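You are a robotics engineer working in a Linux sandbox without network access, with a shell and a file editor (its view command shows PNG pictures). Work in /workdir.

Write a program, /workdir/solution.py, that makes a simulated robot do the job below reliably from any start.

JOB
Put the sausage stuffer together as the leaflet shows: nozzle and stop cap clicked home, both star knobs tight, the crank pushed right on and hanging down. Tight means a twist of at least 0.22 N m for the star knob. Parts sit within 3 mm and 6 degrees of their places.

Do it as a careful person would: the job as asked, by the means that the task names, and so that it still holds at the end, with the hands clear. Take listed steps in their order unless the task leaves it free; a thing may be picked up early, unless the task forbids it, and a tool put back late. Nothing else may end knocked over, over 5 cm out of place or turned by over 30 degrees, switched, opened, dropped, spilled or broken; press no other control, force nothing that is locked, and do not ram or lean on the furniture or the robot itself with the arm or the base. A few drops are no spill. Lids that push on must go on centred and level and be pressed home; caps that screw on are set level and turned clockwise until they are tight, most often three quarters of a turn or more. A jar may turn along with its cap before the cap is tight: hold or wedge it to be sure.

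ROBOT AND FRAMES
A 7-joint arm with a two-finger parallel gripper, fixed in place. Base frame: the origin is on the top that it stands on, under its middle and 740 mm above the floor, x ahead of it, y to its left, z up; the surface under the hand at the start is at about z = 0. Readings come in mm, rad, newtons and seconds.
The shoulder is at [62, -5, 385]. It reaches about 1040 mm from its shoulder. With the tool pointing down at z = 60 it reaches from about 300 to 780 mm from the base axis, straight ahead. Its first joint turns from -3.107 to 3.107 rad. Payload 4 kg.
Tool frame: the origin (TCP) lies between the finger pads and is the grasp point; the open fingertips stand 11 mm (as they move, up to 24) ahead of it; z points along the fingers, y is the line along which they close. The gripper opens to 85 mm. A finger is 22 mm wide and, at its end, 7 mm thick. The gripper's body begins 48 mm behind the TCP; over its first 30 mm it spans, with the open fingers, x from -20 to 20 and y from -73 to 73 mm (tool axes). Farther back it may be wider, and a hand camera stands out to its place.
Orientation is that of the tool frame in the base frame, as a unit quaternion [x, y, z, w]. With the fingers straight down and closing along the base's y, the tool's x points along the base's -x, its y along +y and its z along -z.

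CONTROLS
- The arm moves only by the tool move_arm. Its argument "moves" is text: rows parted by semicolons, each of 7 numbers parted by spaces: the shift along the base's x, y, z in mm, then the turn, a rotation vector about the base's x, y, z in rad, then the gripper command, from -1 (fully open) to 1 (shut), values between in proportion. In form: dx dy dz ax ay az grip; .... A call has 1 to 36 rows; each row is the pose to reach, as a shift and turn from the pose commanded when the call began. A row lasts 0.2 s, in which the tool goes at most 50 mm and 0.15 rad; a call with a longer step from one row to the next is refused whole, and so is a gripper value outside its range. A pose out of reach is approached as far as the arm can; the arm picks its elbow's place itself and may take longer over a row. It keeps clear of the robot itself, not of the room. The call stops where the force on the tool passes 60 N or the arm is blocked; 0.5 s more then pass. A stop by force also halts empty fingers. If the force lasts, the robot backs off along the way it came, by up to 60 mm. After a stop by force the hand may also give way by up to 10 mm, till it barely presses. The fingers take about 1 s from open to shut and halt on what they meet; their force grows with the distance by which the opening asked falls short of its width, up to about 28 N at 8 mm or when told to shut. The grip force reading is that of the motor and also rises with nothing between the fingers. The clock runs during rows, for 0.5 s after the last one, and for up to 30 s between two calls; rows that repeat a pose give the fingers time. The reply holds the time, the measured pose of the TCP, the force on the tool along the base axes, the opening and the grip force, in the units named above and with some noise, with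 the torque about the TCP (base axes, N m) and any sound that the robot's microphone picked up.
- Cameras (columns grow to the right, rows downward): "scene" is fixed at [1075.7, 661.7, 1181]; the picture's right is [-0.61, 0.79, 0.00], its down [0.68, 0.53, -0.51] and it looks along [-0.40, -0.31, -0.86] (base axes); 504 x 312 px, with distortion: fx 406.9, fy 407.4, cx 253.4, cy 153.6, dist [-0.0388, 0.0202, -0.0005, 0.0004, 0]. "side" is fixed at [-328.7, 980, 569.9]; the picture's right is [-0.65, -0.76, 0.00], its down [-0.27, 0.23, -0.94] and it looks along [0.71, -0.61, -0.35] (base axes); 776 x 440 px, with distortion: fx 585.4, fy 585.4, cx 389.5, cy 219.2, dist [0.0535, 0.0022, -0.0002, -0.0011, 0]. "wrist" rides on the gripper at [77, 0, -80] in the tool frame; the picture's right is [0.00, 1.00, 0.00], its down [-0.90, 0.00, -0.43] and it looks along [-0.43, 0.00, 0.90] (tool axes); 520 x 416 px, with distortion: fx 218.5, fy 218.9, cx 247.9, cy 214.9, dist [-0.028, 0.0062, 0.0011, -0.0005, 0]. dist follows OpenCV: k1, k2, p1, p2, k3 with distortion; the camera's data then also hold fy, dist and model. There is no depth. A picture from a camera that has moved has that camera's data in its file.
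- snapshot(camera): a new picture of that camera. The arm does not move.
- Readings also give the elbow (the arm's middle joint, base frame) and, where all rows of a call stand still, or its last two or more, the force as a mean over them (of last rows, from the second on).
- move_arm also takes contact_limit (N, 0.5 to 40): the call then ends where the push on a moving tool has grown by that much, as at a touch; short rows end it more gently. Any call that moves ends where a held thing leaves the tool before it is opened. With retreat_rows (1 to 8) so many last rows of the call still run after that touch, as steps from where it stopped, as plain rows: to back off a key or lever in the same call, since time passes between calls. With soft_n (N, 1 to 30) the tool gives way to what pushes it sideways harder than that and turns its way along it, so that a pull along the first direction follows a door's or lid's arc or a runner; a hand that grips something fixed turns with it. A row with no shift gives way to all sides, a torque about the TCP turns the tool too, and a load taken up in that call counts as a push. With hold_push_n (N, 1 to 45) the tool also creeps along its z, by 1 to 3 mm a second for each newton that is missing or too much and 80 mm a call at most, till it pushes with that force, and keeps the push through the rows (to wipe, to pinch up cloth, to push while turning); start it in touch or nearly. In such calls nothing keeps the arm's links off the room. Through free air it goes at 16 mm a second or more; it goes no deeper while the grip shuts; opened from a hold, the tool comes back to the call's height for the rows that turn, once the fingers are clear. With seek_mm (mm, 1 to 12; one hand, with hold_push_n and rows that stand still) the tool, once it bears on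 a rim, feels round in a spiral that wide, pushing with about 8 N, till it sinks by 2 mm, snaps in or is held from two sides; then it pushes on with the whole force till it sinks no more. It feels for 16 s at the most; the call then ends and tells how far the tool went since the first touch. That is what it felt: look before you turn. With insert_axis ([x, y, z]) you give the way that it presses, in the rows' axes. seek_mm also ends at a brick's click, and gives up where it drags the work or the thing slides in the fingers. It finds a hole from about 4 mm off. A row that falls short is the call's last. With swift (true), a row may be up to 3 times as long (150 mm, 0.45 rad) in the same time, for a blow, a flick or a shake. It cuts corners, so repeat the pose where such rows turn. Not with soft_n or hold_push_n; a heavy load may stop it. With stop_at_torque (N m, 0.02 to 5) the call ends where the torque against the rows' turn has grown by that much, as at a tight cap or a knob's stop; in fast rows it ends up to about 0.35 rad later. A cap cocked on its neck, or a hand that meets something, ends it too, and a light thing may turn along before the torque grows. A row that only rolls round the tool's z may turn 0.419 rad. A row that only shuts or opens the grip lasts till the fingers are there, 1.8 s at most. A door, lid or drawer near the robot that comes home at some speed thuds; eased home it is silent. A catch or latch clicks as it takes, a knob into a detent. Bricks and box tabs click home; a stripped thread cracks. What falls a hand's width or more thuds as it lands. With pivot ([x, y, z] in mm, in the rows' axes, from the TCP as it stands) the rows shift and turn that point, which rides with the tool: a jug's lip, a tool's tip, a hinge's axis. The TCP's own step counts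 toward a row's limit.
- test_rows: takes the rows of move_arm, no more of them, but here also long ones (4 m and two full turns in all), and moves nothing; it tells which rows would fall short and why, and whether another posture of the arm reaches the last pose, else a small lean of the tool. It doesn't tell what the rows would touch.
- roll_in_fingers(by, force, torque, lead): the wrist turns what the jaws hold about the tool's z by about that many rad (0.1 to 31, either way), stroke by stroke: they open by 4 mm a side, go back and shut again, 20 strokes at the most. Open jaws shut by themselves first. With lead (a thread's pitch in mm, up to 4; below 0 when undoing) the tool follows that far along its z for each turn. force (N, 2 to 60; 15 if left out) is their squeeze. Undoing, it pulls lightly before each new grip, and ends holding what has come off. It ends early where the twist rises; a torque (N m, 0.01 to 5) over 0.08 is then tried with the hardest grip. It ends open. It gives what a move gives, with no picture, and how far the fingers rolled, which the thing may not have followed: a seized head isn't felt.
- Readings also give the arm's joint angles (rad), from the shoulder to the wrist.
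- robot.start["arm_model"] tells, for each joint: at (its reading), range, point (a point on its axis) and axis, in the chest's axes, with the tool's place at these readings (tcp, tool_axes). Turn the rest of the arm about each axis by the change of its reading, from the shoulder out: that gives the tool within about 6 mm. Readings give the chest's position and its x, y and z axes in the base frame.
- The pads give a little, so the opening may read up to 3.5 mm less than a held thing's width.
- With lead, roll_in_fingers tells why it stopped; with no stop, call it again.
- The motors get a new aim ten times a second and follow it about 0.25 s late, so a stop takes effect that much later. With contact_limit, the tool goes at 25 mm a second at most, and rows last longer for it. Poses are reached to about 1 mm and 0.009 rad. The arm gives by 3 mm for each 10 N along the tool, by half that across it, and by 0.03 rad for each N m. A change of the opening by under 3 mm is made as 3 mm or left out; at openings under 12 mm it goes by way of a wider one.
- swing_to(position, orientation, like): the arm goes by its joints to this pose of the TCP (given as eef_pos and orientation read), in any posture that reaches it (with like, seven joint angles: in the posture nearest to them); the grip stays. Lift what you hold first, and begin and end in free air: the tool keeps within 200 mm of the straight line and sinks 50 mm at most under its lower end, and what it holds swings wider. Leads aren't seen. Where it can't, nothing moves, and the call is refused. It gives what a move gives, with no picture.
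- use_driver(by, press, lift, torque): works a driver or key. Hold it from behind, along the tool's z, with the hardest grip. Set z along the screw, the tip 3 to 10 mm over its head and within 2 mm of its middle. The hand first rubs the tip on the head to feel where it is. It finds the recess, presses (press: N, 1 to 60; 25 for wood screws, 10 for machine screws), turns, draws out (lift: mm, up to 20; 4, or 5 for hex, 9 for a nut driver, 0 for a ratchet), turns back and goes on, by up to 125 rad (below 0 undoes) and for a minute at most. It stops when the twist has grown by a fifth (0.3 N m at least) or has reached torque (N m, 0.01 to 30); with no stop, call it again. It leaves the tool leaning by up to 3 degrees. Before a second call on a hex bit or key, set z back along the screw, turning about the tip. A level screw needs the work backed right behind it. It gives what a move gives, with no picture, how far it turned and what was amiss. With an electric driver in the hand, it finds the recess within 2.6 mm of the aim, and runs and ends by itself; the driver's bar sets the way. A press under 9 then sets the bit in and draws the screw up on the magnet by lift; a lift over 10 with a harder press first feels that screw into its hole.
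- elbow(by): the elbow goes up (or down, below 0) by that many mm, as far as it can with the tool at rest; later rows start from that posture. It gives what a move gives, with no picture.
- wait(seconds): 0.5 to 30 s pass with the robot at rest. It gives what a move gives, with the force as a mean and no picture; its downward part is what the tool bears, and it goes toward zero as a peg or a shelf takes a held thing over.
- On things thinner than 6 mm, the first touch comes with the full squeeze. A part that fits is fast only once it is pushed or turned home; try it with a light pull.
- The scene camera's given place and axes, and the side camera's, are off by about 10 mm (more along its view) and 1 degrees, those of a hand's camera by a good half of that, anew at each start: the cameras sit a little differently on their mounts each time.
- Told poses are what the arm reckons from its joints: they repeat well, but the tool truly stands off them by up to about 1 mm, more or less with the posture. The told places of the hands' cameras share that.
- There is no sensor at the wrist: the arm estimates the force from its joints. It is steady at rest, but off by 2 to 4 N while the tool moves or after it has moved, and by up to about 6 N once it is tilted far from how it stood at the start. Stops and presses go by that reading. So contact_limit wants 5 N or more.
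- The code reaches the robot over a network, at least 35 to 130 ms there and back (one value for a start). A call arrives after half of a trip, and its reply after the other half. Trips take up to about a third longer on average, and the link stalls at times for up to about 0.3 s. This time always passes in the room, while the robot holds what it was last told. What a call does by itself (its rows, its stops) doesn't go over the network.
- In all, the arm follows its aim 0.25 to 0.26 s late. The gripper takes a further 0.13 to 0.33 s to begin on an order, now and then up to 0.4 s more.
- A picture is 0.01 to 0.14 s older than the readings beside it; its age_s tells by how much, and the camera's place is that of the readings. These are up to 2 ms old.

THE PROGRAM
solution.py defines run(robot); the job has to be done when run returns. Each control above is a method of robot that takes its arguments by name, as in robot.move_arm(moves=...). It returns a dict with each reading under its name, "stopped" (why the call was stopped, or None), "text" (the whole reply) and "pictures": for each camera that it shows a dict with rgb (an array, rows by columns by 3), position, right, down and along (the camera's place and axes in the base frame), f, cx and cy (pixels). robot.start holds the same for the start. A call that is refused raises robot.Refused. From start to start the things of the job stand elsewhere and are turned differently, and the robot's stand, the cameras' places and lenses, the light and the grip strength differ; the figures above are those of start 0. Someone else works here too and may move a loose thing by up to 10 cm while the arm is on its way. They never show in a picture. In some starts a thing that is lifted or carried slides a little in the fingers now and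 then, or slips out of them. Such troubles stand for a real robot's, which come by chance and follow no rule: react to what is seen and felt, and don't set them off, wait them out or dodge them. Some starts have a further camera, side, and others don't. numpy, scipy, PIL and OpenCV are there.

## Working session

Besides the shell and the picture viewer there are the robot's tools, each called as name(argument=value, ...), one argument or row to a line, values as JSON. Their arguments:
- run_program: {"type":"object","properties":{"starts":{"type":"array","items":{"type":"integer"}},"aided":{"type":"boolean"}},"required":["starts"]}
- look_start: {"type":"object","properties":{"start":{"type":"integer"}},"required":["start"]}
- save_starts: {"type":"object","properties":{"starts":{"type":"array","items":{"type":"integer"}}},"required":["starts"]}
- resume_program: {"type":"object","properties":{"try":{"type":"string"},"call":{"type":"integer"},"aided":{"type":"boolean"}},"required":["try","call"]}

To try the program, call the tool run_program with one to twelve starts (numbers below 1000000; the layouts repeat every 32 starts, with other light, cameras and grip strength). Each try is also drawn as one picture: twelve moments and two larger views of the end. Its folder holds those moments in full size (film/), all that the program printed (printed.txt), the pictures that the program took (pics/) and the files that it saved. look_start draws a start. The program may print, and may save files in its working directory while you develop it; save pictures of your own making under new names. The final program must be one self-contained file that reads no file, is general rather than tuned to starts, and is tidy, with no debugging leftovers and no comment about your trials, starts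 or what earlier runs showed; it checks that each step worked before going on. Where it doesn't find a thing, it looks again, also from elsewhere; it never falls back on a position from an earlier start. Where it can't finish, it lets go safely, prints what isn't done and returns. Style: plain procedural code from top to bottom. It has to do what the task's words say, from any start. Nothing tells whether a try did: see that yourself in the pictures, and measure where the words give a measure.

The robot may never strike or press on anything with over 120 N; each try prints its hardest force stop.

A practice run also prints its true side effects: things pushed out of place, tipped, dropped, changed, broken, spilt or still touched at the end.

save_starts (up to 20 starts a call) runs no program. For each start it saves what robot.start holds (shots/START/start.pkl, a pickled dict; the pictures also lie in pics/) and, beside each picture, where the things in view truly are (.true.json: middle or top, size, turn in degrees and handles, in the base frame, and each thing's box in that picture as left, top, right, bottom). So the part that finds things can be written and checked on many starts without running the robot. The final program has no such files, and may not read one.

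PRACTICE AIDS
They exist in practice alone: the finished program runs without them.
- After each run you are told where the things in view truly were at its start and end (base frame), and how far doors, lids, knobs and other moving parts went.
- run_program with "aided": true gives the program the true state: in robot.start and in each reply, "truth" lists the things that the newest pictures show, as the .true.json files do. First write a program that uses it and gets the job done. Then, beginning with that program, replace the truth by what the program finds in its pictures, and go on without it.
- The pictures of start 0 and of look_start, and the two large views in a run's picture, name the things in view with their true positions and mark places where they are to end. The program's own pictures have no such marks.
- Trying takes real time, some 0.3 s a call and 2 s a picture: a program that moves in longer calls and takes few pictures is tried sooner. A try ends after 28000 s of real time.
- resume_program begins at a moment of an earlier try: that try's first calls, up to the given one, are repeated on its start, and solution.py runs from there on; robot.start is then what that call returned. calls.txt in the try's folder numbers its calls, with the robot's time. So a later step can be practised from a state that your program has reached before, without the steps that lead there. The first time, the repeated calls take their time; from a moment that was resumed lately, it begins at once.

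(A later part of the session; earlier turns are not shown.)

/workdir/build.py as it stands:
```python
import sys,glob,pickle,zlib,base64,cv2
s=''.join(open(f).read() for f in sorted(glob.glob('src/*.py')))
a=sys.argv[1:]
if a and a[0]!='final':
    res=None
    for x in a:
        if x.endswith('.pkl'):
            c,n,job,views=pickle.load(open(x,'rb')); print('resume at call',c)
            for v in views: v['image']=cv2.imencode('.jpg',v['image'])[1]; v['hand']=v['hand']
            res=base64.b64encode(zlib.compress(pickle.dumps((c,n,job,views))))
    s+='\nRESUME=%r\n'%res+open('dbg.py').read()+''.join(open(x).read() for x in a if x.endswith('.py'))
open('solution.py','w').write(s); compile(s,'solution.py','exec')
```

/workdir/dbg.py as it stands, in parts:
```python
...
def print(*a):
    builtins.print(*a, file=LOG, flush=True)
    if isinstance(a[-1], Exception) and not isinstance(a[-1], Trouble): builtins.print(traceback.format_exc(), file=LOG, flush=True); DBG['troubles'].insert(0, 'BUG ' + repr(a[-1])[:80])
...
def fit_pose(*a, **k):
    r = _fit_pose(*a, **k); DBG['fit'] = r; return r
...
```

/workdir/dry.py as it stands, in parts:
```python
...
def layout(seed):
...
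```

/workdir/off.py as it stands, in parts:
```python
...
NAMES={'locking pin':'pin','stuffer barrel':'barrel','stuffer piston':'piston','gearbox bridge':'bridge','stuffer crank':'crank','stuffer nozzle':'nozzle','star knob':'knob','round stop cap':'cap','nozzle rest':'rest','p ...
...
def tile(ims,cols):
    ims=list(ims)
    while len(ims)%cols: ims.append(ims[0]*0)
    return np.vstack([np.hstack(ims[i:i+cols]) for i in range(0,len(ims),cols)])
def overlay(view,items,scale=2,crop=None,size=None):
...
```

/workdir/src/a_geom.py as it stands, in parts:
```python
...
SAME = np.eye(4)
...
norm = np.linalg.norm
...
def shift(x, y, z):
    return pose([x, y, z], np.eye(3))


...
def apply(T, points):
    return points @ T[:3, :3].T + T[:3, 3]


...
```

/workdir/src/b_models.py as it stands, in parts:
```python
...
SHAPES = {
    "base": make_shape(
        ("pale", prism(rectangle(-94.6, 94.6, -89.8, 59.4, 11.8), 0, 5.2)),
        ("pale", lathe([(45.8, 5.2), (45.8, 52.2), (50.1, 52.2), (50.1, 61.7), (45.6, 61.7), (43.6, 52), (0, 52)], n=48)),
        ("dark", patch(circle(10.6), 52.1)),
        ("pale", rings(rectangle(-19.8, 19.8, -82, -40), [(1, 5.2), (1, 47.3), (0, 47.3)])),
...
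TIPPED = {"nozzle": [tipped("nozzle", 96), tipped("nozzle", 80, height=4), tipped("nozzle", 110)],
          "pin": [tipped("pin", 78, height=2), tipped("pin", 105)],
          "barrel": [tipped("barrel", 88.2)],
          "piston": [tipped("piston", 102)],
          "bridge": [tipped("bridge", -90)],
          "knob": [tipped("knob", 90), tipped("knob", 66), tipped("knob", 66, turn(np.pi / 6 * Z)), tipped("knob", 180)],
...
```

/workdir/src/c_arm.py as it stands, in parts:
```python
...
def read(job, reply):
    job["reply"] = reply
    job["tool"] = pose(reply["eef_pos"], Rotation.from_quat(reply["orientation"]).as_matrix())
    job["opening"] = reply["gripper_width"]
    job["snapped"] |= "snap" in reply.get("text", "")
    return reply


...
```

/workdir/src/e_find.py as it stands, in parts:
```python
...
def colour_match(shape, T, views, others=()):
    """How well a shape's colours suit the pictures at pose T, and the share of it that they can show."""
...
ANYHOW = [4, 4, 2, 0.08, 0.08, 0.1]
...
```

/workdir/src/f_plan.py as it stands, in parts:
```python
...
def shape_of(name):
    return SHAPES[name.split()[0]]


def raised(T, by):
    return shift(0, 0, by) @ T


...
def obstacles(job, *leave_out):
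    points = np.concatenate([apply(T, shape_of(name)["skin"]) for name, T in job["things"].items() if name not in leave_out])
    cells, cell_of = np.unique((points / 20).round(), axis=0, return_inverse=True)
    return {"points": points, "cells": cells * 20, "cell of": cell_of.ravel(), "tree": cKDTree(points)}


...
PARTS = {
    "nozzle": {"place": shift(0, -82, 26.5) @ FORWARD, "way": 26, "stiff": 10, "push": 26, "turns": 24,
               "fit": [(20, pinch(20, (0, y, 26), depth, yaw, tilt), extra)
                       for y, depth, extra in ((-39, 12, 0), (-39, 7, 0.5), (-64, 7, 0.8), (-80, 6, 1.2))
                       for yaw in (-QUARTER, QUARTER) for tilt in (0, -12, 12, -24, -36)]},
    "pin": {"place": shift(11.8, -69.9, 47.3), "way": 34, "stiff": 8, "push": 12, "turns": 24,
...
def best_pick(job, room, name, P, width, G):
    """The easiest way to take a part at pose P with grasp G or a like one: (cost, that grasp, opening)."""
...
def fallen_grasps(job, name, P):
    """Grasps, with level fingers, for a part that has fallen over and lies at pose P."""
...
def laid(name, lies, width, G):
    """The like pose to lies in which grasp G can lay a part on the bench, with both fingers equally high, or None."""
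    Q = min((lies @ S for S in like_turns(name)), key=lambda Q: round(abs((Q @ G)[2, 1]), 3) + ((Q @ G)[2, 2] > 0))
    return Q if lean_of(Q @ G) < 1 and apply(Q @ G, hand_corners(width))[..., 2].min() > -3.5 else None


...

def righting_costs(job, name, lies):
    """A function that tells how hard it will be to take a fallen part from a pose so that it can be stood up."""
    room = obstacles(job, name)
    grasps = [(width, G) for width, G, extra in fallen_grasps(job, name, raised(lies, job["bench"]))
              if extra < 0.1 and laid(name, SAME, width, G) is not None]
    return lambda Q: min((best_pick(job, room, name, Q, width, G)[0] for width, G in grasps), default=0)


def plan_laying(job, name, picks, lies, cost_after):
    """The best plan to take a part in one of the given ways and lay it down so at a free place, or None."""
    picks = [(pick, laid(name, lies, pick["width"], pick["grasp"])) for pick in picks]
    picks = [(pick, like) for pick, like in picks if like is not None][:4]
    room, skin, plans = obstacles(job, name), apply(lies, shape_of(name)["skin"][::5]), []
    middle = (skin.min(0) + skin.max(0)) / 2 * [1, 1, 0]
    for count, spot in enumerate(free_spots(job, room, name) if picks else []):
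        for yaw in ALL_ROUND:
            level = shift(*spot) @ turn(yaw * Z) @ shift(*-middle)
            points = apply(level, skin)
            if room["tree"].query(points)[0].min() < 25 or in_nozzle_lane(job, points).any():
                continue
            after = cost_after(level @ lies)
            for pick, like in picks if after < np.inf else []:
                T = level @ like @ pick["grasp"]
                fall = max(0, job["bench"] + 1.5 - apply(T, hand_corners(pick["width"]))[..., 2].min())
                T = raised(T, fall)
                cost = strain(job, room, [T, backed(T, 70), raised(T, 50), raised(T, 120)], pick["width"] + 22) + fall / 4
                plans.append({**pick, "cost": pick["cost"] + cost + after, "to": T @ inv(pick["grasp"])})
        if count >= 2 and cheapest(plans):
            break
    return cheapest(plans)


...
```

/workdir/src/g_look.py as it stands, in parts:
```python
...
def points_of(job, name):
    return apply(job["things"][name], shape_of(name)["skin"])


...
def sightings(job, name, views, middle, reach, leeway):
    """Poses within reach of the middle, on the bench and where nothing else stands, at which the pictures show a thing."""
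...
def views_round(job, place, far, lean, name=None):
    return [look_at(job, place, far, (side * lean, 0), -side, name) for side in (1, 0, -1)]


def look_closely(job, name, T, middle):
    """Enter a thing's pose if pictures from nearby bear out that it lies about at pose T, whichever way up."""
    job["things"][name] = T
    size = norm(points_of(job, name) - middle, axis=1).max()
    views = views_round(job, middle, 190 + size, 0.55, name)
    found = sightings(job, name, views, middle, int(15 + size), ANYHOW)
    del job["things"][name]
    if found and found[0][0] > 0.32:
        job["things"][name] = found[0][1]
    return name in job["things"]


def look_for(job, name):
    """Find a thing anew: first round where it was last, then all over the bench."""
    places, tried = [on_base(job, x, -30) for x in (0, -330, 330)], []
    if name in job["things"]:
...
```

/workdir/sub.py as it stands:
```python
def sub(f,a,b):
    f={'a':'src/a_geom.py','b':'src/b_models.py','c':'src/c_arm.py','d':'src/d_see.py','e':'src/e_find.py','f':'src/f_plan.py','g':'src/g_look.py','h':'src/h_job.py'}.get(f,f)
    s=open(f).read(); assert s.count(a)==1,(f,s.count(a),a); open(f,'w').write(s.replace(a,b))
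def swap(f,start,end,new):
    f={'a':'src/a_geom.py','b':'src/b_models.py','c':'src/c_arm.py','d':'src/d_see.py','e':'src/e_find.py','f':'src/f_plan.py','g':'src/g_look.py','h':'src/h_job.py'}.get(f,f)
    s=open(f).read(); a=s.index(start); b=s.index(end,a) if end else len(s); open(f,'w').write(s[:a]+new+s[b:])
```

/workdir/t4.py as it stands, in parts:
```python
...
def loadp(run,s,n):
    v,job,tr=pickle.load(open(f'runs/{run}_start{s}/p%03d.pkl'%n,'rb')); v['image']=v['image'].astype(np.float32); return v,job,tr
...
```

```bash
cd /workdir; cat t4.py; cat off.py; cat sub.py; cat dry.py; ls runs | tail -12; for s in 32 34 39 42; do echo == $s; grep -n "sightings" runs/019_start$s/log.txt | head -30; done
```

```text
# python3 t4.py run start name pic0 pic1 pic2 [reach]: ANYHOW detection on three pictures near the truth
exec(open('off.py').read())
def loadp(run,s,n):
    v,job,tr=pickle.load(open(f'runs/{run}_start{s}/p%03d.pkl'%n,'rb')); v['image']=v['image'].astype(np.float32); return v,job,tr
if __name__=='__main__':
  ims=[]
  for a in sys.argv[1:]:
    run,s,name,n,reach=a.split(':'); L=[loadp(run,s,k) for k in range(int(n)-2,int(n)+1)]; views=[l[0] for l in L]; job=L[-1][1]
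    t=[t for l in L for t in l[2] or [] if NAMES[t['name']]==name][-1]; t0=time.time()
    R=sightings(job,name,views,np.array(t['centre'])+[20,10,0],int(reach),ANYHOW)
    print(a,t['centre'],t['yaw'],' | '.join('%.2f %s tip %.0f dir %.0f'%(m,c.round(),np.degrees(np.arccos(T[2,2])),np.degrees(np.arctan2(T[1,2],T[0,2]))) for m,T,c in R[:3]),'%.0fs'%(time.time()-t0))
    ims+=[overlay(v,[(name,R[0][1])],size=200) for v in views]
  cv2.imwrite('v/b.png',tile(ims,6))
import pickle,glob,sys,json,os,time
exec(''.join(open(f).read() for f in sorted(glob.glob('src/*.py'))))
NAMES={'locking pin':'pin','stuffer barrel':'barrel','stuffer piston':'piston','gearbox bridge':'bridge','stuffer crank':'crank','stuffer nozzle':'nozzle','star knob':'knob','round stop cap':'cap','nozzle rest':'rest','pin block':'block','leaflet':'leaflet'}
def true_pose(t):
    n=NAMES[t['name']]; T=standing(*t['centre'][:2],np.radians(t['yaw']))
    return n,T@{'bridge':shift(0,27,0),'crank':shift(0,32.4,0),'nozzle':shift(0,34.5,26)@FORWARD,'pin':shift(0,-7.5,7.4)@FORWARD,'leaflet':shift(0,-96,0),'rest':turn(np.pi/2*Z)}.get(n,SAME)
class FakeRobot:
    def __init__(s,start): s.start=start
def survey(s):
    start=pickle.load(open(f'shots/{s}/start.pkl','rb')); job=start_job(FakeRobot(start))
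    out,tr=pickle.load(open(glob.glob(f'runs/00[89]_start{s}/survey.pkl')[0],'rb'))
    T={}
    for L in [tr]+[o[3] for o in out]:
        for t in L or []: T[(t['name'],round(t['centre'][0]),round(t['centre'][1]))]=t
    return job,[place_camera(job,make_view(*o[:3])) for o in out],[true_pose(t) for t in T.values()]
SEEN=[0,1,2,3,4,5,6,7,8,9,10,11,13,15]
def tile(ims,cols):
    ims=list(ims)
    while len(ims)%cols: ims.append(ims[0]*0)
    return np.vstack([np.hstack(ims[i:i+cols]) for i in range(0,len(ims),cols)])
def overlay(view,items,scale=2,crop=None,size=None):
    uvs=[]
    for n,T in items:
        Tc=inv(view['camera'])@T; idx=outline_points(SHAPES[n],Tc,view,np.zeros((0,3,3))); uvs.append(project(view,apply(Tc,SHAPES[n]['points'][idx])))
    h,w=view['image'].shape[:2]; o=np.zeros(2); W,H=int(w*scale),int(h*scale)
    if crop is not None: o=np.array(crop[:2],float); W,H=int(crop[2]*scale),int(crop[3]*scale)
    if size is not None and len(uvs[0]):
        lo,hi=uvs[0].min(0)-12,uvs[0].max(0)+12; scale=size/(hi-lo).max(); o=(lo+hi)/2-size/2/scale; W=H=size
    elif size is not None: W=H=size; scale=size/520
    im=view['image'][:,:,::-1].copy(); im[view['hand']]+=[0,0,25]
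    im=cv2.warpAffine(im,np.array([[scale,0,-o[0]*scale],[0,scale,-o[1]*scale]]),(W,H),flags=cv2.INTER_CUBIC).clip(0,255).astype(np.uint8)
    for k,uv in enumerate(uvs):
        for u in (uv-o)*scale: cv2.circle(im,(int(u[0]*16),int(u[1]*16)),8,[(0,255,0),(0,255,255),(255,0,255)][min(k,2)],-1,cv2.LINE_AA,4)
    return im
def world(s):
    C=pickle.load(open('calib.pkl','rb')); job,views,TT=survey(s); job['mount'],B=C[s]; job['bench']=B[2,3]
    job['things']={'base':B,'stand':SAME}; k=0
    for n,T in TT:
        if n=='knob': k+=1; n='knob %d'%k
        job['things'][n]=T
    for v in views: place_camera(job,v)
    return job,views
ORDER=['nozzle','pin','barrel','piston','bridge','knob 1','knob 2','cap','crank']
def lean(T): return np.degrees(angle_between(T[:3,2],-Z))
def plan_view(job,extra=(),sc=0.5):
    B=inv(job['things']['base']); im=np.full((int(760*sc),int(1360*sc),3),255,np.uint8)
    def px(P): P=apply(B,P); return np.c_[(P[:,0]+680)*sc,(420-P[:,1])*sc].astype(int)
    for k,(n,T) in enumerate(job['things'].items()):
        col={'pin':(0,0,255),'bridge':(0,0,200),'knob':(0,0,0),'cap':(90,0,90),'crank':(0,140,0),'nozzle':(255,120,0),'rest':(0,170,220),'block':(0,170,220),'barrel':(200,60,60),'piston':(180,180,0)}.get(n.split()[0],(150,150,150))
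        for u in px(apply(T,shape_of(n)['skin'])): cv2.circle(im,tuple(map(int,u)),1,col,-1)
    for P in extra:
        for u in px(P): cv2.circle(im,tuple(map(int,u)),0,(255,0,255),-1)
    c=tuple(map(int,px(job['shoulder'][None])[0]))
    for r in (300,715): cv2.circle(im,c,int(r*sc),(0,200,0),1)
    return im
def sub(f,a,b):
    f={'a':'src/a_geom.py','b':'src/b_models.py','c':'src/c_arm.py','d':'src/d_see.py','e':'src/e_find.py','f':'src/f_plan.py','g':'src/g_look.py','h':'src/h_job.py'}.get(f,f)
    s=open(f).read(); assert s.count(a)==1,(f,s.count(a),a); open(f,'w').write(s.replace(a,b))
def swap(f,start,end,new):
    f={'a':'src/a_geom.py','b':'src/b_models.py','c':'src/c_arm.py','d':'src/d_see.py','e':'src/e_find.py','f':'src/f_plan.py','g':'src/g_look.py','h':'src/h_job.py'}.get(f,f)
    s=open(f).read(); a=s.index(start); b=s.index(end,a) if end else len(s); open(f,'w').write(s[:a]+new+s[b:])
# dry run of the planning logic on made-up layouts: python3 dry.py seed...
exec(open("off.py").read())
import builtins
if not os.path.exists('worlds.pkl'):
    W={}
    for s in SEEN:
        job,views=world(s); W[s]={k:v for k,v in job.items() if k not in('robot','reply')}
    pickle.dump(W,open('worlds.pkl','wb'))
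W=pickle.load(open('worlds.pkl','rb'))
def layout(seed):
    import copy
    if seed<16: return {**copy.deepcopy(W[seed]),'barred':[]}
    r=np.random.default_rng(seed); job=copy.deepcopy(W[r.choice(SEEN)]); B=job['things']['base']; old=job['things']; job['barred']=[]
    pool=[apply(inv(w['things']['base']),middle_of(w,n))[:2] for w in W.values() for n in STEPS]
    job['things']={k:old[k] for k in('base','stand','leaflet','block')}
    for n in ['rest','bridge','barrel','piston','crank','pin','knob 1','knob 2','cap']:
        tree=obstacles(job)['tree']; lies=TIPPED[n.split()[0]][r.integers(len(TIPPED[n.split()[0]]))] if seed>=1000 and n.split()[0] in TIPPED and n!='pin' else lying(n); mid=apply(lies,shape_of(n)['skin']); mid=(mid.min(0)+mid.max(0))/2*[1,1,0]
        for k in range(2000):
            p=pool[r.integers(len(pool))]*[r.choice([-1,1]),1]+r.normal(size=2)*15
            T=B@standing(*p,r.uniform(0,6.28))@shift(*-mid)@lies; rad=norm((T[:3,3]-job['shoulder'])[:2])
            if not (270 if n!='rest' else 330)<rad<(860 if n in('crank','knob 1','knob 2','cap') else 800): continue
            if n=='rest' and in_nozzle_lane(job,apply(T,shape_of(n)['skin'])).any(): continue
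            if tree.query(apply(T,shape_of(n)['skin']))[0].min()>(25 if n=='rest' else 12): break
        job['things'][n]=T
        if n=='rest': job['things']['nozzle']=T@inv(old['rest'])@old['nozzle']
    return job
LINE=[]
def colour_at(views,colours,points): return np.ones(points.shape[:-1])
def move(job,*poses,**k): job['aim']=job['tool']=poses[-1]; return True
def settle(job,*a): pass
def raise_elbow(job): pass
def set_opening(job,w): job['opening']=min(w,85)
def take_picture(job): return {'tool':job['tool']}
def look_over(job,name): look_at(job,middle_of(job,name),340,name=name)
def refine(job,name,view,T,*a): return T
def stuffer_offset(*a): return SAME
def look_for(job,name):
    T=job['things'][name]; job['things'][name]=raised(T,job['bench']-points_of(job,name)[:,2].min()) if has_fallen(job,name) or name!='nozzle' else T
def look_at_seat(job,name): return 0
def grasp(job,name,plan):
    job['aim']=job['tool']=job['things'][name]@plan['grasp']; job['opening']=plan['width']; job['held']=name; job['in hand']=inv(plan['grasp'])
    LINE.append('%s%.0f'%(name[:3],lean(job['tool'])))
def press(job,Q,*a,**k): job['snapped']=True; return slide(job,Q,0)
def screw(job,Q,by): let_go(job,Q); return True
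_sd=set_down
def set_down(job,Q): LINE[-1]='('+LINE[-1]+'>%.0f)'%np.degrees(np.arccos(np.clip(Q[2,2],-1,1))); _sd(job,Q)
def print(*a): LINE.append('!'+repr(a[-1])[:60].replace('Trouble','')+'!')
if __name__=='__main__':
  for seed in map(int,sys.argv[1:]):
    job=layout(seed); job['survey']=[]; job['reply']={'text':''}; job['robot']=type('R',(),{'Refused':KeyboardInterrupt}); LINE.clear(); t0=time.time(); ok='ok'
    job['aim']=job['tool']=viewpoint(job,on_base(job,0,-30),480,(0,0),0)
    try:
        for name in STEPS:
            if not keep_trying(job,fit,name): raise Trouble
        for name in ('knob 1','knob 2'): pass
    except Trouble: ok='FAIL'; pickle.dump({**job,'robot':None},open('/tmp/dry%d.pkl'%seed,'wb'))
    builtins.print(seed,ok,' '.join(LINE),'%.0fs'%(time.time()-t0),flush=True)
018_start4
018_start5
018_start8
018_start9
019_start32
019_start34
019_start35
019_start36
019_start38
019_start39
019_start41
019_start42
== 32
4:  sightings crank pic 14 ['0.27 [ 187. -128.   14.] tip 95', '0.22 [124. 202.  17.] tip 8', '0.19 [ 68. 222.  17.] tip 3']
5:  sightings crank pic 17 ['0.22 [ 185. -130.   17.] tip 13', '0.19 [ 194. -126.    4.] tip 78', '0.18 [ 164. -129.   16.] tip 11']
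6:  sightings crank pic 20 ['0.22 [-165.  234.   18.] tip 3', '0.21 [-161.  225.   16.] tip 9', '0.21 [ 137. -152.   12.] tip 88']
7:  sightings crank pic 23 ['0.25 [-94. 220.  18.] tip 4', '0.21 [ -19. -213.   18.] tip 4', '0.14 [-181. -105.   15.] tip 88']
8:  sightings crank pic 26 ['0.28 [ 191. -132.   10.] tip 90', '0.24 [131. 198.  18.] tip 25', '0.19 [ 76. 220.  17.] tip 9']
10:  sightings crank pic 29 ['0.24 [ 206. -139.   15.] tip 87', '0.22 [-165.  234.   17.] tip 3', '0.21 [-161.  225.   16.] tip 8']
11:  sightings crank pic 32 ['0.25 [-96. 220.  18.] tip 6', '0.20 [ -15. -207.   18.] tip 3', '0.11 [-177. -102.   11.] tip 81']
12:  sightings crank pic 35 ['0.28 [ 191. -132.   10.] tip 89', '0.25 [125. 198.  18.] tip 26', '0.20 [ 77. 218.  18.] tip 9']
13:  sightings crank pic 38 ['0.25 [ 191. -123.   19.] tip 118', '0.18 [ 186. -136.   15.] tip 3', '0.14 [ 158. -154.    8.] tip 88']
15:  sightings crank pic 41 ['0.23 [ 207. -138.   13.] tip 89', '0.22 [-166.  235.   17.] tip 3', '0.20 [-161.  225.   17.] tip 10']
16:  sightings crank pic 44 ['0.25 [-96. 220.  17.] tip 6', '0.21 [ -15. -207.   18.] tip 4', '0.11 [-181. -102.   12.] tip 89']
17:  sightings crank pic 47 ['0.29 [ 189. -130.   13.] tip 90', '0.25 [125. 198.  18.] tip 25', '0.19 [ 77. 219.  18.] tip 8']
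18:  sightings crank pic 50 ['0.23 [ 192. -123.   15.] tip 111', '0.20 [ 184. -133.   16.] tip 2', '0.16 [ 156. -154.    8.] tip 91']
25:  sightings piston pic 56 ['0.56 [-175.   27.   39.] tip 0', '0.16 [-203.  255.   37.] tip 8', '0.16 [-61. -52.  34.] tip 5']
26:  sightings piston pic 59 ['0.54 [-175.   27.   39.] tip 0', '0.14 [-60. -50.  34.] tip 2']
38:  sightings cap pic 69 ['0.14 [-74.  93.  15.] tip 124', '0.12 [-74.  92.  13.] tip 81', '0.12 [-127.  202.   17.] tip 155']
39:  sightings cap pic 72 ['0.32 [141. -76.  17.] tip 76', '0.31 [129. -71.  13.] tip 83', '0.31 [142. -71.  17.] tip 126']
40:  sightings cap pic 75 ['0.23 [131. -65.  11.] tip 77', '0.21 [126. -72.  19.] tip 123', '0.19 [137. -75.  17.] tip 154']
41:  sightings cap pic 78 ['0.16 [-68. 127.  18.] tip 148', '0.16 [-165. -104.   11.] tip 84', '0.16 [-62. 126.  12.] tip 82']
42:  sightings cap pic 81 ['0.28 [138. -80.  12.] tip 83', '0.26 [135. -79.  15.] tip 9', '0.26 [128. -68.  13.] tip 1']
44:  sightings cap pic 84 ['0.30 [134. -72.  11.] tip 84', '0.29 [137. -64.  14.] tip 127', '0.29 [142. -75.  17.] tip 83']
45:  sightings cap pic 87 ['0.21 [128. -68.  17.] tip 77', '0.20 [127. -72.  20.] tip 123', '0.19 [133. -70.  24.] tip 124']
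46:  sightings cap pic 90 ['0.17 [-175. -104.   13.] tip 77', '0.14 [-61. 119.  17.] tip 175', '0.13 [-171. -105.   14.] tip 5']
47:  sightings cap pic 93 ['0.28 [128. -77.  18.] tip 90', '0.27 [135. -80.  15.] tip 11', '0.26 [136. -82.  18.] tip 132']
49:  sightings cap pic 96 ['0.31 [129. -71.  13.] tip 83', '0.30 [139. -70.  12.] tip 1', '0.30 [142. -71.  17.] tip 126']
50:  sightings cap pic 99 ['0.22 [128. -78.  18.] tip 4', '0.21 [128. -68.  16.] tip 78', '0.20 [132. -68.  14.] tip 2']
51:  sightings cap pic 102 ['0.16 [-69. 126.  18.] tip 148', '0.16 [-170. -104.   13.] tip 77', '0.16 [-62. 125.  13.] tip 84']
52:  sightings cap pic 105 ['0.27 [128. -76.  17.] tip 90', '0.27 [128. -80.  22.] tip 133', '0.26 [137. -82.  18.] tip 134']
57:  sightings knob 2 pic 109 ['0.56 [132. -76.  17.] tip 1', '0.42 [130. -71.  17.] tip 47', '0.37 [132. -71.  18.] tip 50']
58:  sightings knob 2 pic 112 ['0.51 [132. -76.  17.] tip 0', '0.32 [135. -73.  18.] tip 37', '0.30 [130. -71.  20.] tip 55']
== 34
1:  sightings rest pic 8 ['0.19 [ 235. -173.    6.] tip 0']
5:  sightings crank pic 14 ['0.25 [255. 192.  19.] tip 3', '0.18 [245. 198.  17.] tip 12', '0.17 [256. 190.  10.] tip 93']
6:  sightings crank pic 17 ['0.22 [ 229. -210.    8.] tip 82', '0.21 [ 238. -165.    7.] tip 77', '0.17 [ 214. -215.   11.] tip 89']
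7:  sightings crank pic 20 ['0.17 [-100.  229.   16.] tip 5', '0.17 [-157.  258.   17.] tip 4', '0.12 [-134.  217.   19.] tip 9']
8:  sightings crank pic 23 ['0.18 [ 229. -163.   10.] tip 76', '0.15 [263. 192.  10.] tip 93', '0.14 [252. 242.  12.] tip 95']
10:  sightings crank pic 26 ['0.23 [ 229. -210.    8.] tip 83', '0.21 [ 238. -164.    8.] tip 77', '0.17 [ 201. -222.   12.] tip 97']
11:  sightings crank pic 29 ['0.20 [-99. 228.  16.] tip 7', '0.18 [-157.  258.   16.] tip 4', '0.12 [-142.  218.   19.] tip 6']
12:  sightings crank pic 32 ['0.18 [ 229. -163.    7.] tip 83', '0.16 [263. 197.  13.] tip 91', '0.14 [  92. -194.   19.] tip 13']
14:  sightings crank pic 35 ['0.23 [ 236. -162.   10.] tip 77', '0.20 [ 231. -208.    9.] tip 80', '0.18 [ 189. -221.   17.] tip 92']
15:  sightings crank pic 38 ['0.18 [-98. 228.  16.] tip 7', '0.18 [-157.  258.   17.] tip 4', '0.12 [-150.  234.   19.] tip 2']
16:  sightings crank pic 41 ['0.18 [ 229. -163.   10.] tip 79', '0.16 [263. 199.  11.] tip 91', '0.14 [252. 242.  11.] tip 95']
22:  sightings piston pic 47 ['0.45 [ 129. -225.   39.] tip 0', '0.19 [ 59. -50.  35.] tip 3', '0.15 [-40. -60.  41.] tip 18']
23:  sightings piston pic 50 ['0.47 [ 129. -225.   39.] tip 0']
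33:  sightings cap pic 60 ['0.47 [-396. -218.   12.] tip 3', '0.34 [-400. -216.   15.] tip 83', '0.32 [-399. -215.   19.] tip 126']
34:  sightings cap pic 63 ['0.42 [-396. -218.   12.] tip 2', '0.29 [-398. -215.   21.] tip 134', '0.26 [-396. -218.   13.] tip 168']
46:  sightings knob 1 pic 73 ['0.49 [ 219. -106.   13.] tip 180', '0.31 [ 219. -105.   11.] tip 2', '0.28 [ 218. -106.   14.] tip 56']
47:  sightings knob 1 pic 76 ['0.43 [ 218. -106.   14.] tip 180', '0.23 [ 220. -107.   10.] tip 1', '0.20 [ 219. -105.   17.] tip 70']
50:  sightings knob 1 pic 82 ['0.47 [ 225. -127.   14.] tip 179', '0.33 [ 226. -126.   10.] tip 5', '0.28 [ 226. -128.   15.] tip 66']
51:  sightings knob 1 pic 85 ['0.43 [ 224. -127.   14.] tip 180', '0.26 [ 225. -127.   10.] tip 2', '0.21 [ 225. -123.   16.] tip 73']
58:  sightings knob 1 pic 92 ['0.42 [-276. -180.   18.] tip 86', '0.41 [-276. -180.   19.] tip 89', '0.31 [-276. -181.   15.] tip 3']
59:  sightings knob 1 pic 95 ['0.41 [-276. -180.   19.] tip 89', '0.41 [-276. -180.   19.] tip 90', '0.38 [-276. -180.   19.] tip 89']
65:  sightings knob 1 pic 102 ['0.50 [-280. -180.   16.] tip 3', '0.36 [-278. -175.   17.] tip 47', '0.33 [-285. -178.   17.] tip 53']
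66:  sightings knob 1 pic 105 ['0.46 [-280. -180.   17.] tip 0', '0.20 [-274. -177.   17.] tip 63', '0.20 [-279. -180.   20.] tip 94']
76:  sightings barrel pic 115 ['0.51 [-168.   84.   51.] tip 0', '0.09 [-422.   39.   45.] tip 97', '0.08 [-437.   24.   46.] tip 94']
77:  sightings barrel pic 118 ['0.48 [-168.   84.   51.] tip 0', '0.11 [-173.   83.   52.] tip 84', '0.08 [-190.   92.   43.] tip 80']
88:  sightings bridge pic 128 ['0.50 [200. -42.  15.] tip 0', '0.10 [210. -27.  24.] tip 92', '0.09 [225. -32.  24.] tip 95']
89:  sightings bridge pic 131 ['0.48 [200. -42.  15.] tip 0', '0.08 [202. -58.  25.] tip 93', '0.08 [210. -27.  21.] tip 90']
92:  sightings knob 2 pic 135 ['0.45 [255. -78.  16.] tip 1', '0.32 [251. -81.  17.] tip 49', '0.31 [253. -83.  17.] tip 49']
93:  sightings knob 2 pic 138 ['0.45 [254. -78.  17.] tip 0', '0.21 [252. -79.  18.] tip 52', '0.21 [254. -83.  20.] tip 53']
99:  sightings bridge pic 143 ['0.47 [196. -43.  15.] tip 0', '0.11 [228. -35.  20.] tip 102', '0.10 [206. -30.  18.] tip 90']
== 39
5:  sightings crank pic 14 ['0.57 [488. 119.  17.] tip 0', '0.20 [492. 114.  13.] tip 83']
6:  sightings crank pic 17 ['0.56 [487. 118.  18.] tip 0', '0.18 [489. 116.  10.] tip 92', '0.16 [480. 124.  10.] tip 84']
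23:  sightings piston pic 31 ['0.49 [-158.  -16.   39.] tip 0', '0.15 [-65. -58.  42.] tip 2', '0.14 [25. 46. 38.] tip 104']
24:  sightings piston pic 34 ['0.50 [-157.  -16.   39.] tip 0', '0.12 [-22.  50.  36.] tip 103']
28:  sightings piston pic 40 ['0.17 [-128.  256.   41.] tip 3', '0.14 [-43. 218.  34.] tip 102', '0.13 [-65. 230.  33.] tip 91']
29:  sightings piston pic 43 ['0.15 [62. 29. 32.] tip 99', '0.15 [ 93. 234.  30.] tip 102', '0.14 [144. 261.  40.] tip 3']
30:  sightings piston pic 46 ['0.43 [-170. -180.   49.] tip 96', '0.22 [-363.  124.   35.] tip 106', '0.17 [-71. -54.  41.] tip 2']
31:  sightings piston pic 49 ['0.23 [-171. -177.   44.] tip 95', '0.20 [-182. -179.   41.] tip 96', '0.13 [-70. -54.  40.] tip 0']
32:  sightings piston pic 52 ['0.14 [ 6. 70. 34.] tip 103', '0.13 [ 59. -84.  40.] tip 2', '0.13 [ 90. -54.  39.] tip 4']
34:  sightings piston pic 55 ['0.15 [62. 29. 33.] tip 100', '0.15 [ 56. -52.  33.] tip 2', '0.15 [83. 55. 33.] tip 102']
35:  sightings piston pic 58 ['0.43 [-170. -180.   50.] tip 96', '0.22 [-363.  124.   35.] tip 106', '0.16 [-72. -53.  41.] tip 2']
36:  sightings piston pic 61 ['0.22 [-172. -177.   41.] tip 96', '0.21 [-182. -180.   41.] tip 96', '0.13 [-72. -54.  41.] tip 6']
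37:  sightings piston pic 64 ['0.14 [151. 239.  34.] tip 102', '0.13 [11. 49. 35.] tip 103', '0.12 [ 91. -54.  39.] tip 5']
45:  sightings cap pic 70 ['0.23 [-102.   38.   15.] tip 129', '0.19 [-109.   45.   11.] tip 84', '0.18 [-98.  45.  15.] tip 178']
46:  sightings cap pic 73 ['0.29 [319. -79.  19.] tip 154', '0.28 [326. -83.  18.] tip 130', '0.28 [323. -78.  14.] tip 84']
47:  sightings cap pic 76 []
48:  sightings cap pic 79 ['0.17 [-378.  103.   13.] tip 83', '0.15 [-469.  144.   14.] tip 85', '0.15 [-244.  145.   14.] tip 84']
49:  sightings cap pic 82 []
51:  sightings cap pic 85 ['0.29 [324. -87.  19.] tip 155', '0.26 [326. -84.  18.] tip 130', '0.23 [322. -79.  13.] tip 83']
52:  sightings cap pic 88 []
53:  sightings cap pic 91 ['0.18 [-368.  113.   18.] tip 129', '0.17 [-471.  143.   15.] tip 83', '0.16 [-469.  144.   17.] tip 129']
54:  sightings cap pic 94 []
56:  sightings cap pic 97 ['0.29 [323. -86.  19.] tip 159', '0.27 [324. -82.  17.] tip 129', '0.23 [316. -85.  17.] tip 178']
57:  sightings cap pic 100 []
58:  sightings cap pic 103 ['0.17 [-358.  113.   17.] tip 128', '0.15 [-268.  145.   15.] tip 85', '0.15 [-253.  146.   18.] tip 128']
59:  sightings cap pic 106 ['0.18 [172. -72.  13.] tip 177']
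66:  sightings knob 1 pic 112 ['0.57 [ 217. -121.   17.] tip 1', '0.39 [ 220. -116.   17.] tip 47', '0.38 [ 219. -116.   17.] tip 48']
67:  sightings knob 1 pic 115 ['0.55 [ 217. -122.   18.] tip 0', '0.24 [ 223. -116.   16.] tip 57', '0.23 [ 219. -122.   19.] tip 93']
70:  sightings knob 1 pic 120 ['0.57 [ 216. -106.   17.] tip 3', '0.41 [ 214. -101.   18.] tip 50', '0.36 [ 210. -108.   17.] tip 52']
71:  sightings knob 1 pic 123 ['0.54 [ 216. -106.   18.] tip 0', '0.26 [ 207. -102.   14.] tip 57', '0.23 [ 214. -113.   18.] tip 62']
== 42
4:  sightings crank pic 14 ['0.60 [259.  28.  17.] tip 0', '0.20 [ 255. -197.   11.] tip 92', '0.18 [ 256. -171.   12.] tip 84']
5:  sightings crank pic 17 ['0.59 [259.  28.  18.] tip 0', '0.16 [252.  34.  12.] tip 84', '0.16 [261.  27.   9.] tip 93']
30:  sightings piston pic 36 ['0.53 [-480.  -54.   39.] tip 0', '0.12 [-265.  208.   34.] tip 94', '0.10 [-261.  178.   34.] tip 102']
31:  sightings piston pic 39 ['0.49 [-480.  -54.   39.] tip 0']
42:  sightings cap pic 49 ['0.65 [-240. -154.   13.] tip 81', '0.49 [-239. -154.   16.] tip 126', '0.45 [-237. -153.   17.] tip 154']
43:  sightings cap pic 52 ['0.41 [-237. -151.   10.] tip 16', '0.37 [-238. -154.   18.] tip 135', '0.35 [-240. -152.   13.] tip 80']
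56:  sightings knob 1 pic 64 ['0.54 [199. -65.  14.] tip 179', '0.39 [198. -67.  14.] tip 1', '0.34 [200. -63.  15.] tip 67']
57:  sightings knob 1 pic 67 ['0.46 [198. -65.  14.] tip 180', '0.28 [197. -63.  13.] tip 53', '0.26 [199. -60.  17.] tip 55']
64:  sightings knob 1 pic 74 ['0.58 [-179.  100.   14.] tip 179', '0.43 [-176.   98.   12.] tip 3', '0.39 [-179.  101.   15.] tip 70']
65:  sightings knob 1 pic 77 ['0.50 [-179.  100.   15.] tip 180', '0.28 [-183.  100.    9.] tip 57', '0.28 [-177.  100.   12.] tip 9']
71:  sightings knob 1 pic 84 ['0.57 [-180.  100.   14.] tip 179', '0.43 [-176.   98.   13.] tip 3', '0.41 [-179.  101.   15.] tip 70']
72:  sightings knob 1 pic 87 ['0.49 [-180.  100.   14.] tip 180', '0.27 [-180.  100.   15.] tip 71', '0.27 [-178.  100.   11.] tip 10']
78:  sightings knob 1 pic 94 ['0.57 [-180.  100.   14.] tip 179', '0.44 [-176.   99.   13.] tip 3', '0.40 [-180.  100.   15.] tip 69']
79:  sightings knob 1 pic 97 ['0.49 [-180.  100.   14.] tip 179', '0.28 [-183.  100.    8.] tip 57', '0.28 [-178.  100.   17.] tip 74']
85:  sightings knob 1 pic 104 ['0.57 [-180.  100.   14.] tip 179', '0.44 [-176.   98.   13.] tip 3', '0.41 [-180.  100.   15.] tip 69']
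86:  sightings knob 1 pic 107 ['0.50 [-180.  100.   14.] tip 180', '0.27 [-183.  100.    8.] tip 57', '0.27 [-178.  101.   17.] tip 74']
93:  sightings knob 1 pic 114 ['0.57 [-180.  100.   14.] tip 179', '0.43 [-176.   98.   13.] tip 3', '0.39 [-180.  101.   15.] tip 70']
94:  sightings knob 1 pic 117 ['0.51 [-180.   99.   14.] tip 180', '0.24 [-179.  100.   18.] tip 73', '0.24 [-179.  101.   17.] tip 77']
101:  sightings knob 1 pic 124 ['0.58 [-180.  100.   14.] tip 179', '0.44 [-176.   98.   13.] tip 3', '0.42 [-179.  101.   15.] tip 69']
102:  sightings knob 1 pic 127 ['0.48 [-180.  100.   14.] tip 180', '0.28 [-183.  100.    8.] tip 57', '0.26 [-178.  100.   12.] tip 11']
108:  sightings knob 1 pic 134 ['0.57 [-181.  100.   14.] tip 179', '0.43 [-177.   99.   13.] tip 3', '0.40 [-181.  100.   15.] tip 70']
109:  sightings knob 1 pic 137 ['0.53 [-181.  100.   14.] tip 179', '0.24 [-173.  100.   19.] tip 6', '0.23 [-175.   97.   20.] tip 57']
116:  sightings knob 1 pic 144 ['0.59 [-61. 120.  14.] tip 180', '0.44 [-58. 119.   9.] tip 8', '0.37 [-60. 119.  15.] tip 69']
117:  sightings knob 1 pic 147 ['0.47 [-61. 120.  14.] tip 180', '0.29 [-59. 122.   9.] tip 3', '0.27 [-64. 121.  12.] tip 53']
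124:  sightings knob 1 pic 154 ['0.59 [-60. 119.  14.] tip 179', '0.44 [-58. 119.   9.] tip 8', '0.37 [-60. 119.  15.] tip 69']
125:  sightings knob 1 pic 157 ['0.48 [-61. 119.   1.] tip 3', '0.48 [-60. 119.  14.] tip 180', '0.26 [-60. 119.  15.] tip 69']
135:  sightings barrel pic 167 ['0.62 [178.  54.  51.] tip 0', '0.25 [-12. -20.  43.] tip 95', '0.23 [ 65. 221.  46.] tip 72']
136:  sightings barrel pic 170 ['0.54 [178.  54.  51.] tip 0', '0.11 [168.  56.  49.] tip 88', '0.09 [118. 104.  50.] tip 100']
146:  sightings bridge pic 180 ['0.54 [318. 296.  15.] tip 0', '0.17 [321. 273.  24.] tip 73', '0.16 [275. 283.  23.] tip 101']
147:  sightings bridge pic 183 ['0.54 [318. 296.  16.] tip 0', '0.18 [319. 289.  24.] tip 100', '0.13 [270. 278.  23.] tip 88']
```

```bash
cd /workdir; export OMP_NUM_THREADS=1; grep -n "sightings bridge" runs/019_start32/log.txt | head -8; cat > /tmp/t8.py <<'E'
import sys; sys.argv=sys.argv[:1]+sys.argv[1:]
src=open('t4.py').read().split("if __name__")[0]; exec(src)
ims=[]
def show(R): return ' | '.join('%.2f %s tip %.0f dir %.0f'%(m,c.round(),np.degrees(np.arccos(T[2,2])),np.degrees(np.arctan2(T[1,2],T[0,2]))) for m,T,c in R[:2])
for a in sys.argv[1:]:
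    run,s,name,n=a.split(':'); n=int(n); L=[loadp(run,s,k) for k in range(n-5,n+1)]; views=[l[0] for l in L]; job=L[2][1]
    job['things'].pop(name,None)
    t=[t for l in L for t in l[2] or [] if NAMES[t['name']]==name][-1]; print(a,t['centre'],t['yaw'])
    R=sightings(job,name,views[:3],np.array(t['centre'])+[20,10,0],100,ANYHOW); print('  far  ',show(R))
    m,T,mid=R[0]; size=norm(apply(T,SHAPES[name]['skin'])-mid,axis=1).max()
    C=sightings(job,name,views[3:],mid,int(15+size),ANYHOW); print('  close',show(C))
    A=sightings(job,name,views,mid,int(15+size),ANYHOW); print('  both ',show(A))
    for vs in (views[3:],views):
        F,sup=fit_pose(SHAPES[name],T,vs,ANYHOW,shift(*mid),reaches=(10,6,4,3,2)); print('  guess sup %.2f col %.2f'%(sup,colour_match(SHAPES[name],F,vs)[0]),show([(sup,F,apply(F,SHAPES[name]['skin']).mean(0))]))
    ims+=[overlay(v,[(name,F)],size=220) for v in views]
cv2.imwrite('v/b.png',tile(ims,6))
E
python3 /tmp/t8.py 019:32:bridge:193 019:42:cap:52 019:39:piston:49 019:32:crank:17
```

```text
155:  sightings bridge pic 190 ['0.48 [157. 105.  22.] tip 90', '0.24 [145. 127.  22.] tip 90', '0.17 [209. 102.  22.] tip 90']
156:  sightings bridge pic 193 ['0.24 [175. 104.  22.] tip 90', '0.21 [131. 106.  22.] tip 90', '0.15 [209. 102.  22.] tip 90']
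157:  sightings bridge pic 196 ['0.46 [157. 105.  22.] tip 91', '0.20 [156.  91.  22.] tip 89', '0.20 [118. 107.  22.] tip 92']
158:  sightings bridge pic 199 ['0.03 [-320.   28.   22.] tip 86']
159:  sightings bridge pic 202 ['0.28 [148. 105.  22.] tip 90', '0.14 [223. 101.  23.] tip 90', '0.11 [173.  92.  23.] tip 78']
161:  sightings bridge pic 205 ['0.46 [157. 105.  22.] tip 90', '0.20 [154.  91.  24.] tip 93', '0.19 [117. 106.  22.] tip 91']
162:  sightings bridge pic 208 ['0.24 [175. 104.  22.] tip 90', '0.24 [140. 106.  22.] tip 90', '0.15 [210. 103.  22.] tip 90']
163:  sightings bridge pic 211 ['0.02 [-322.   25.   22.] tip 83']
019:32:bridge:193 [371.0, 122.0, 43.0] -2.0
  far   0.47 [373. 115.  22.] tip 90 dir 88 | 0.31 [367.  93.  22.] tip 90 dir -92
  close 0.24 [354. 116.  22.] tip 90 dir 88 | 0.21 [399. 114.  22.] tip 90 dir 88
  both  0.25 [355. 116.  22.] tip 90 dir 88 | 0.22 [399. 114.  22.] tip 90 dir 88
  guess sup 0.53 col 0.86 0.53 [373. 115.  22.] tip 90 dir 88
  guess sup 0.55 col 0.86 0.55 [373. 115.  22.] tip 90 dir 88
019:42:cap:52 [281.0, -323.0, 13.0] 128.0
  far   0.65 [ 279. -323.   13.] tip 81 dir 31 | 0.49 [ 280. -324.   16.] tip 126 dir 42
  close 0.41 [ 282. -321.   10.] tip 16 dir -4 | 0.37 [ 281. -324.   18.] tip 136 dir 52
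  both  0.61 [ 279. -323.   13.] tip 81 dir 32 | 0.48 [ 279. -324.   14.] tip 102 dir 35
  guess sup 0.63 col 0.91 0.63 [ 280. -323.   14.] tip 81 dir 32
  guess sup 0.65 col 0.89 0.65 [ 279. -323.   13.] tip 81 dir 32
019:39:piston:49 [218.0, -445.0, 45.0] 50.0
  far   0.43 [ 199. -400.   49.] tip 96 dir -68 | 0.12 [ 215. -373.   42.] tip 1 dir -11
  close 0.23 [ 198. -397.   43.] tip 95 dir -66 | 0.21 [ 189. -400.   43.] tip 95 dir -66
  both  0.30 [ 199. -399.   50.] tip 97 dir -67 | 0.15 [ 299. -274.   40.] tip 2 dir -55
  guess sup 0.54 col 0.72 0.54 [ 198. -399.   50.] tip 96 dir -68
  guess sup 0.55 col 0.77 0.55 [ 198. -399.   51.] tip 96 dir -68
019:32:crank:17 [346.0, 336.0, 14.0] 103.0
  far   0.24 [344. 348.  13.] tip 88 dir -112 | 0.18 [363. 359.  18.] tip 13 dir 101
  close 0.23 [345. 347.  15.] tip 9 dir -97 | 0.18 [338. 346.   8.] tip 73 dir -98
  both  0.22 [342. 348.  13.] tip 93 dir -108 | 0.19 [345. 348.  18.] tip 7 dir -67
  guess sup 0.28 col 0.44 0.28 [338. 352.  15.] tip 93 dir -98
  guess sup 0.28 col 0.51 0.28 [343. 347.  14.] tip 94 dir -109
```

```bash
cd /workdir; export OMP_NUM_THREADS=1; cat > /tmp/t9.py <<'E'
src=open('t4.py').read().split("if __name__")[0]; exec(src)
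import re
for d in sorted(glob.glob('runs/01[89]_start*')):
    run,s=re.match(r'runs/(\d+)_start(\d+)',d).groups()
    lines=[l for l in open(d+'/log.txt') if l.startswith('  sightings')]; seen=set()
    for a,b in zip(lines,lines[1:]):
        m=re.match(r"  sightings (.*) pic (\d+) \['(\S+) \[\s*(\S+)\s+(\S+)",a); k=re.match(r"  sightings (.*) pic (\d+) \['(\S+)",b)
        if not m or not k or float(m[3])<.26 or int(k[2])!=int(m[2])+3 or not glob.glob(d+'/o%03d_close*'%int(k[2])): continue
        key=(m[1],round(float(m[4])/30),round(float(m[5])/30))
        if key in seen or float(k[3])>.45: continue
        seen.add(key)
        name,n=m[1],int(k[2]); L=[loadp(run,s,j) for j in range(n-5,n+1)]; views=[l[0] for l in L]; job=L[-1][1]; T=job['things'].get(name)
        if T is None: continue
        sh=shape_of(name); mid=apply(T,sh['skin']).mean(0)
        F,sup=fit_pose(sh,T,views[3:],ANYHOW,shift(*mid),reaches=(10,6,4,3,2)); col=colour_match(sh,F,views[3:])[0]
        tr=[np.array(t['centre']) for l in L[3:] for t in l[2] or [] if NAMES[t['name']]==name.split()[0]]
        print(run,s,name,n,'far',m[3],'close',k[3],'guess sup %.2f col %.2f merit %.2f'%(sup,col,sup*col**.5),'dist %.0f'%min([norm(t-mid) for t in tr]+[999]),flush=True)
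E
python3 /tmp/t9.py
```

```text
018 13 pin 26 far 0.53 close 0.39 guess sup 0.42 col 0.92 merit 0.41 dist 8
018 13 pin 39 far 0.57 close 0.43 guess sup 0.45 col 0.93 merit 0.44 dist 8
018 5 pin 14 far 0.55 close 0.27 guess sup 0.57 col 0.94 merit 0.55 dist 7
019 32 crank 17 far 0.27 close 0.22 guess sup 0.29 col 0.50 merit 0.20 dist 12
019 32 cap 75 far 0.32 close 0.23 guess sup 0.25 col 0.76 merit 0.21 dist 970
019 32 cap 87 far 0.30 close 0.21 guess sup 0.23 col 0.76 merit 0.20 dist 960
019 32 barrel 163 far 0.47 close 0.43 guess sup 0.50 col 0.19 merit 0.22 dist 2
019 32 bridge 193 far 0.48 close 0.24 guess sup 0.53 col 0.86 merit 0.49 dist 22
019 34 cap 63 far 0.47 close 0.42 guess sup 0.48 col 0.93 merit 0.46 dist 3
019 34 knob 1 76 far 0.49 close 0.43 guess sup 0.46 col 0.89 merit 0.43 dist 2
019 34 knob 1 85 far 0.47 close 0.43 guess sup 0.46 col 0.88 merit 0.43 dist 2
019 34 knob 1 95 far 0.42 close 0.41 guess sup 0.47 col 0.83 merit 0.42 dist 1
019 34 knob 2 138 far 0.45 close 0.45 guess sup 0.52 col 0.83 merit 0.48 dist 2
019 36 knob 1 66 far 0.46 close 0.41 guess sup 0.47 col 0.84 merit 0.43 dist 1
019 36 barrel 109 far 0.40 close 0.42 guess sup 0.48 col 0.13 merit 0.17 dist 1
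019 38 barrel 103 far 0.57 close 0.42 guess sup 0.50 col 0.50 merit 0.36 dist 1
019 39 piston 49 far 0.43 close 0.23 guess sup 0.54 col 0.71 merit 0.46 dist 49
019 41 crank 27 far 0.52 close 0.42 guess sup 0.48 col 0.67 merit 0.40 dist 14
019 42 cap 52 far 0.65 close 0.41 guess sup 0.63 col 0.91 merit 0.60 dist 2
```

```bash
cd /workdir; export OMP_NUM_THREADS=1; python3 - <<'E'
from sub import *
swap('g','def look_closely','def look_for','''def look_closely(job, name, T, middle):
    """Enter a thing's pose if pictures from nearby bear out that it lies about at pose T, whichever way up."""
    job["things"][name] = T
    size = norm(points_of(job, name) - middle, axis=1).max()
    views = views_round(job, middle, 190 + size, 0.55, name)
    del job["things"][name]
    T, support = fit_pose(shape_of(name), T, views, ANYHOW, shift(*middle), reaches=(10, 6, 4, 3, 2))
    found = [(support * colour_match(shape_of(name), T, views)[0] ** 0.5, T, middle)]
    merit, T, _ = max(found + sightings(job, name, views, middle, int(15 + size), ANYHOW), key=lambda option: option[0])
    if merit > 0.32:
        job["things"][name] = T
    return merit > 0.32


''')
swap('f','def righting_costs','def plan_laying','''def righting_costs(job, name, lies):
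    """A function that tells how hard it will be to take a fallen part from a pose and turn it more upright."""
    room = obstacles(job, name)
    better = [SAME] if lies[2, 2] > -0.5 else TIPPED[name.split()[0]][:1]
    grasps = [(width, G) for width, G, extra in fallen_grasps(job, name, raised(lies, job["bench"]))
              if extra < 0.1 and laid(name, better[0], width, G) is not None]
    return lambda Q: min((best_pick(job, room, name, Q, width, G)[0] for width, G in grasps), default=np.inf)


''')
sub('f','''    better = [SAME] if lies[2, 2] > -0.5 else TIPPED[name.split()[0]][:1]
''','''    better = SAME if lies[2, 2] > -0.5 else TIPPED[name.split()[0]][0]
''')
sub('f','better[0]','better')
E
cat > /tmp/t10.py <<'E'
exec(open('dry.py').read().split("if __name__")[0])
job=layout(0)
for kind,L in TIPPED.items():
    if 'fallen' not in PARTS[kind]: continue
    name=kind if kind!='knob' else 'knob 1'
    for lies in L:
        better = SAME if lies[2, 2] > -0.5 else L[0]
        g=[(w,G) for w,G,e in fallen_grasps(job,name,raised(lies,job['bench'])) if e<.1]
        builtins.print(kind,'%.0f'%np.degrees(np.arccos(lies[2,2])),len(g),sum(laid(name,better,w,G) is not None for w,G in g),sum(laid(name,SAME,w,G) is not None for w,G in g))
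E
python3 /tmp/t10.py; (timeout 560 python3 dry.py 1000 1001 1002 1003 > /tmp/d1.txt &  timeout 560 python3 dry.py 1004 1005 1006 1007 > /tmp/d2.txt; wait); cat /tmp/d1.txt /tmp/d2.txt
```

```text
barrel 88 20 12 12
piston 102 22 8 8
bridge 90 24 12 12
knob 90 18 5 5
knob 66 18 8 8
knob 66 18 8 8
knob 180 18 10 0
cap 84 18 6 6
cap 130 18 10 0
cap 155 18 7 0
cap 180 18 6 0
crank 90 18 6 6
crank 90 18 6 6
1000 ok (cap20>84) noz24 pin55 (bar47>88) (bar35>0) bar7 (pis45>0) pis0 (bri45>0) bri0 (kno30>90) (kno45>0) kno0 (kno45>90) (kno35>0) kno0 (cap45>0) cap0 (cra20>90) (cra35>0) cra35 201s
1001 ok (cra35>0) noz24 (pin0>90) pin45 (bar45>0) bar7 (pis53>0) pis0 (bri45>0) bri0 (kno45>0) kno0 (kno35>0) kno0 (cap35>84) (cap35>0) cap12 cra55 93s
1002 ok (cra20>90) noz0 (pin15>90) pin45 (bri45>0) (bar47>88) (bar38>0) bar7 (pis45>0) pis0 bri24 (kno0>90) (kno45>0) kno0 (kno45>90) (kno35>0) kno0 (cap20>84) (cap45>0) cap12 (cra35>0) cra55 242s
1004 ok (bar38>0) noz12 (pin15>90) pin45 bar14 (pis47>0) pis12 (bri55>0) bri24 (kno23>0) kno0 (kno37>0) kno0 (cap35>84) (cap35>0) cap12 (cra20>90) (cra35>0) cra55 82s
1005 FAIL noz12 (bri0>90) (pin0>90) pin55 !('the barrel cannot be got at')! !('the barrel cannot be got at')! !('the barrel cannot be got at')! !('the barrel cannot be got at')! !('the barrel cannot be got at')! !('the barrel cannot be got at')! !('the barrel cannot be got at')! !('the barrel cannot be got at')! 140s
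1006 ok (cap35>84) noz0 (pin28>90) pin45 (bar45>88) (bar47>0) bar7 (pis45>0) pis0 (bri45>0) bri0 (kno35>0) kno0 (kno45>0) kno0 (cap0>84) (cap45>0) cap0 (cra45>0) cra45 194s
1007 ok (bar38>0) noz0 (pin15>90) pin45 bar7 (pis20>102) (pis47>0) pis0 (bri45>0) bri12 (kno25>90) (kno35>0) kno0 (kno23>0) kno0 (cap8>130) (cap20>84) (cap45>0) cap0 (cra35>90) (cra45>0) cra55 100s
```

```bash
cd /workdir; python3 build.py debug; cp -r src /tmp/src_020
```

```text
(no output)
```

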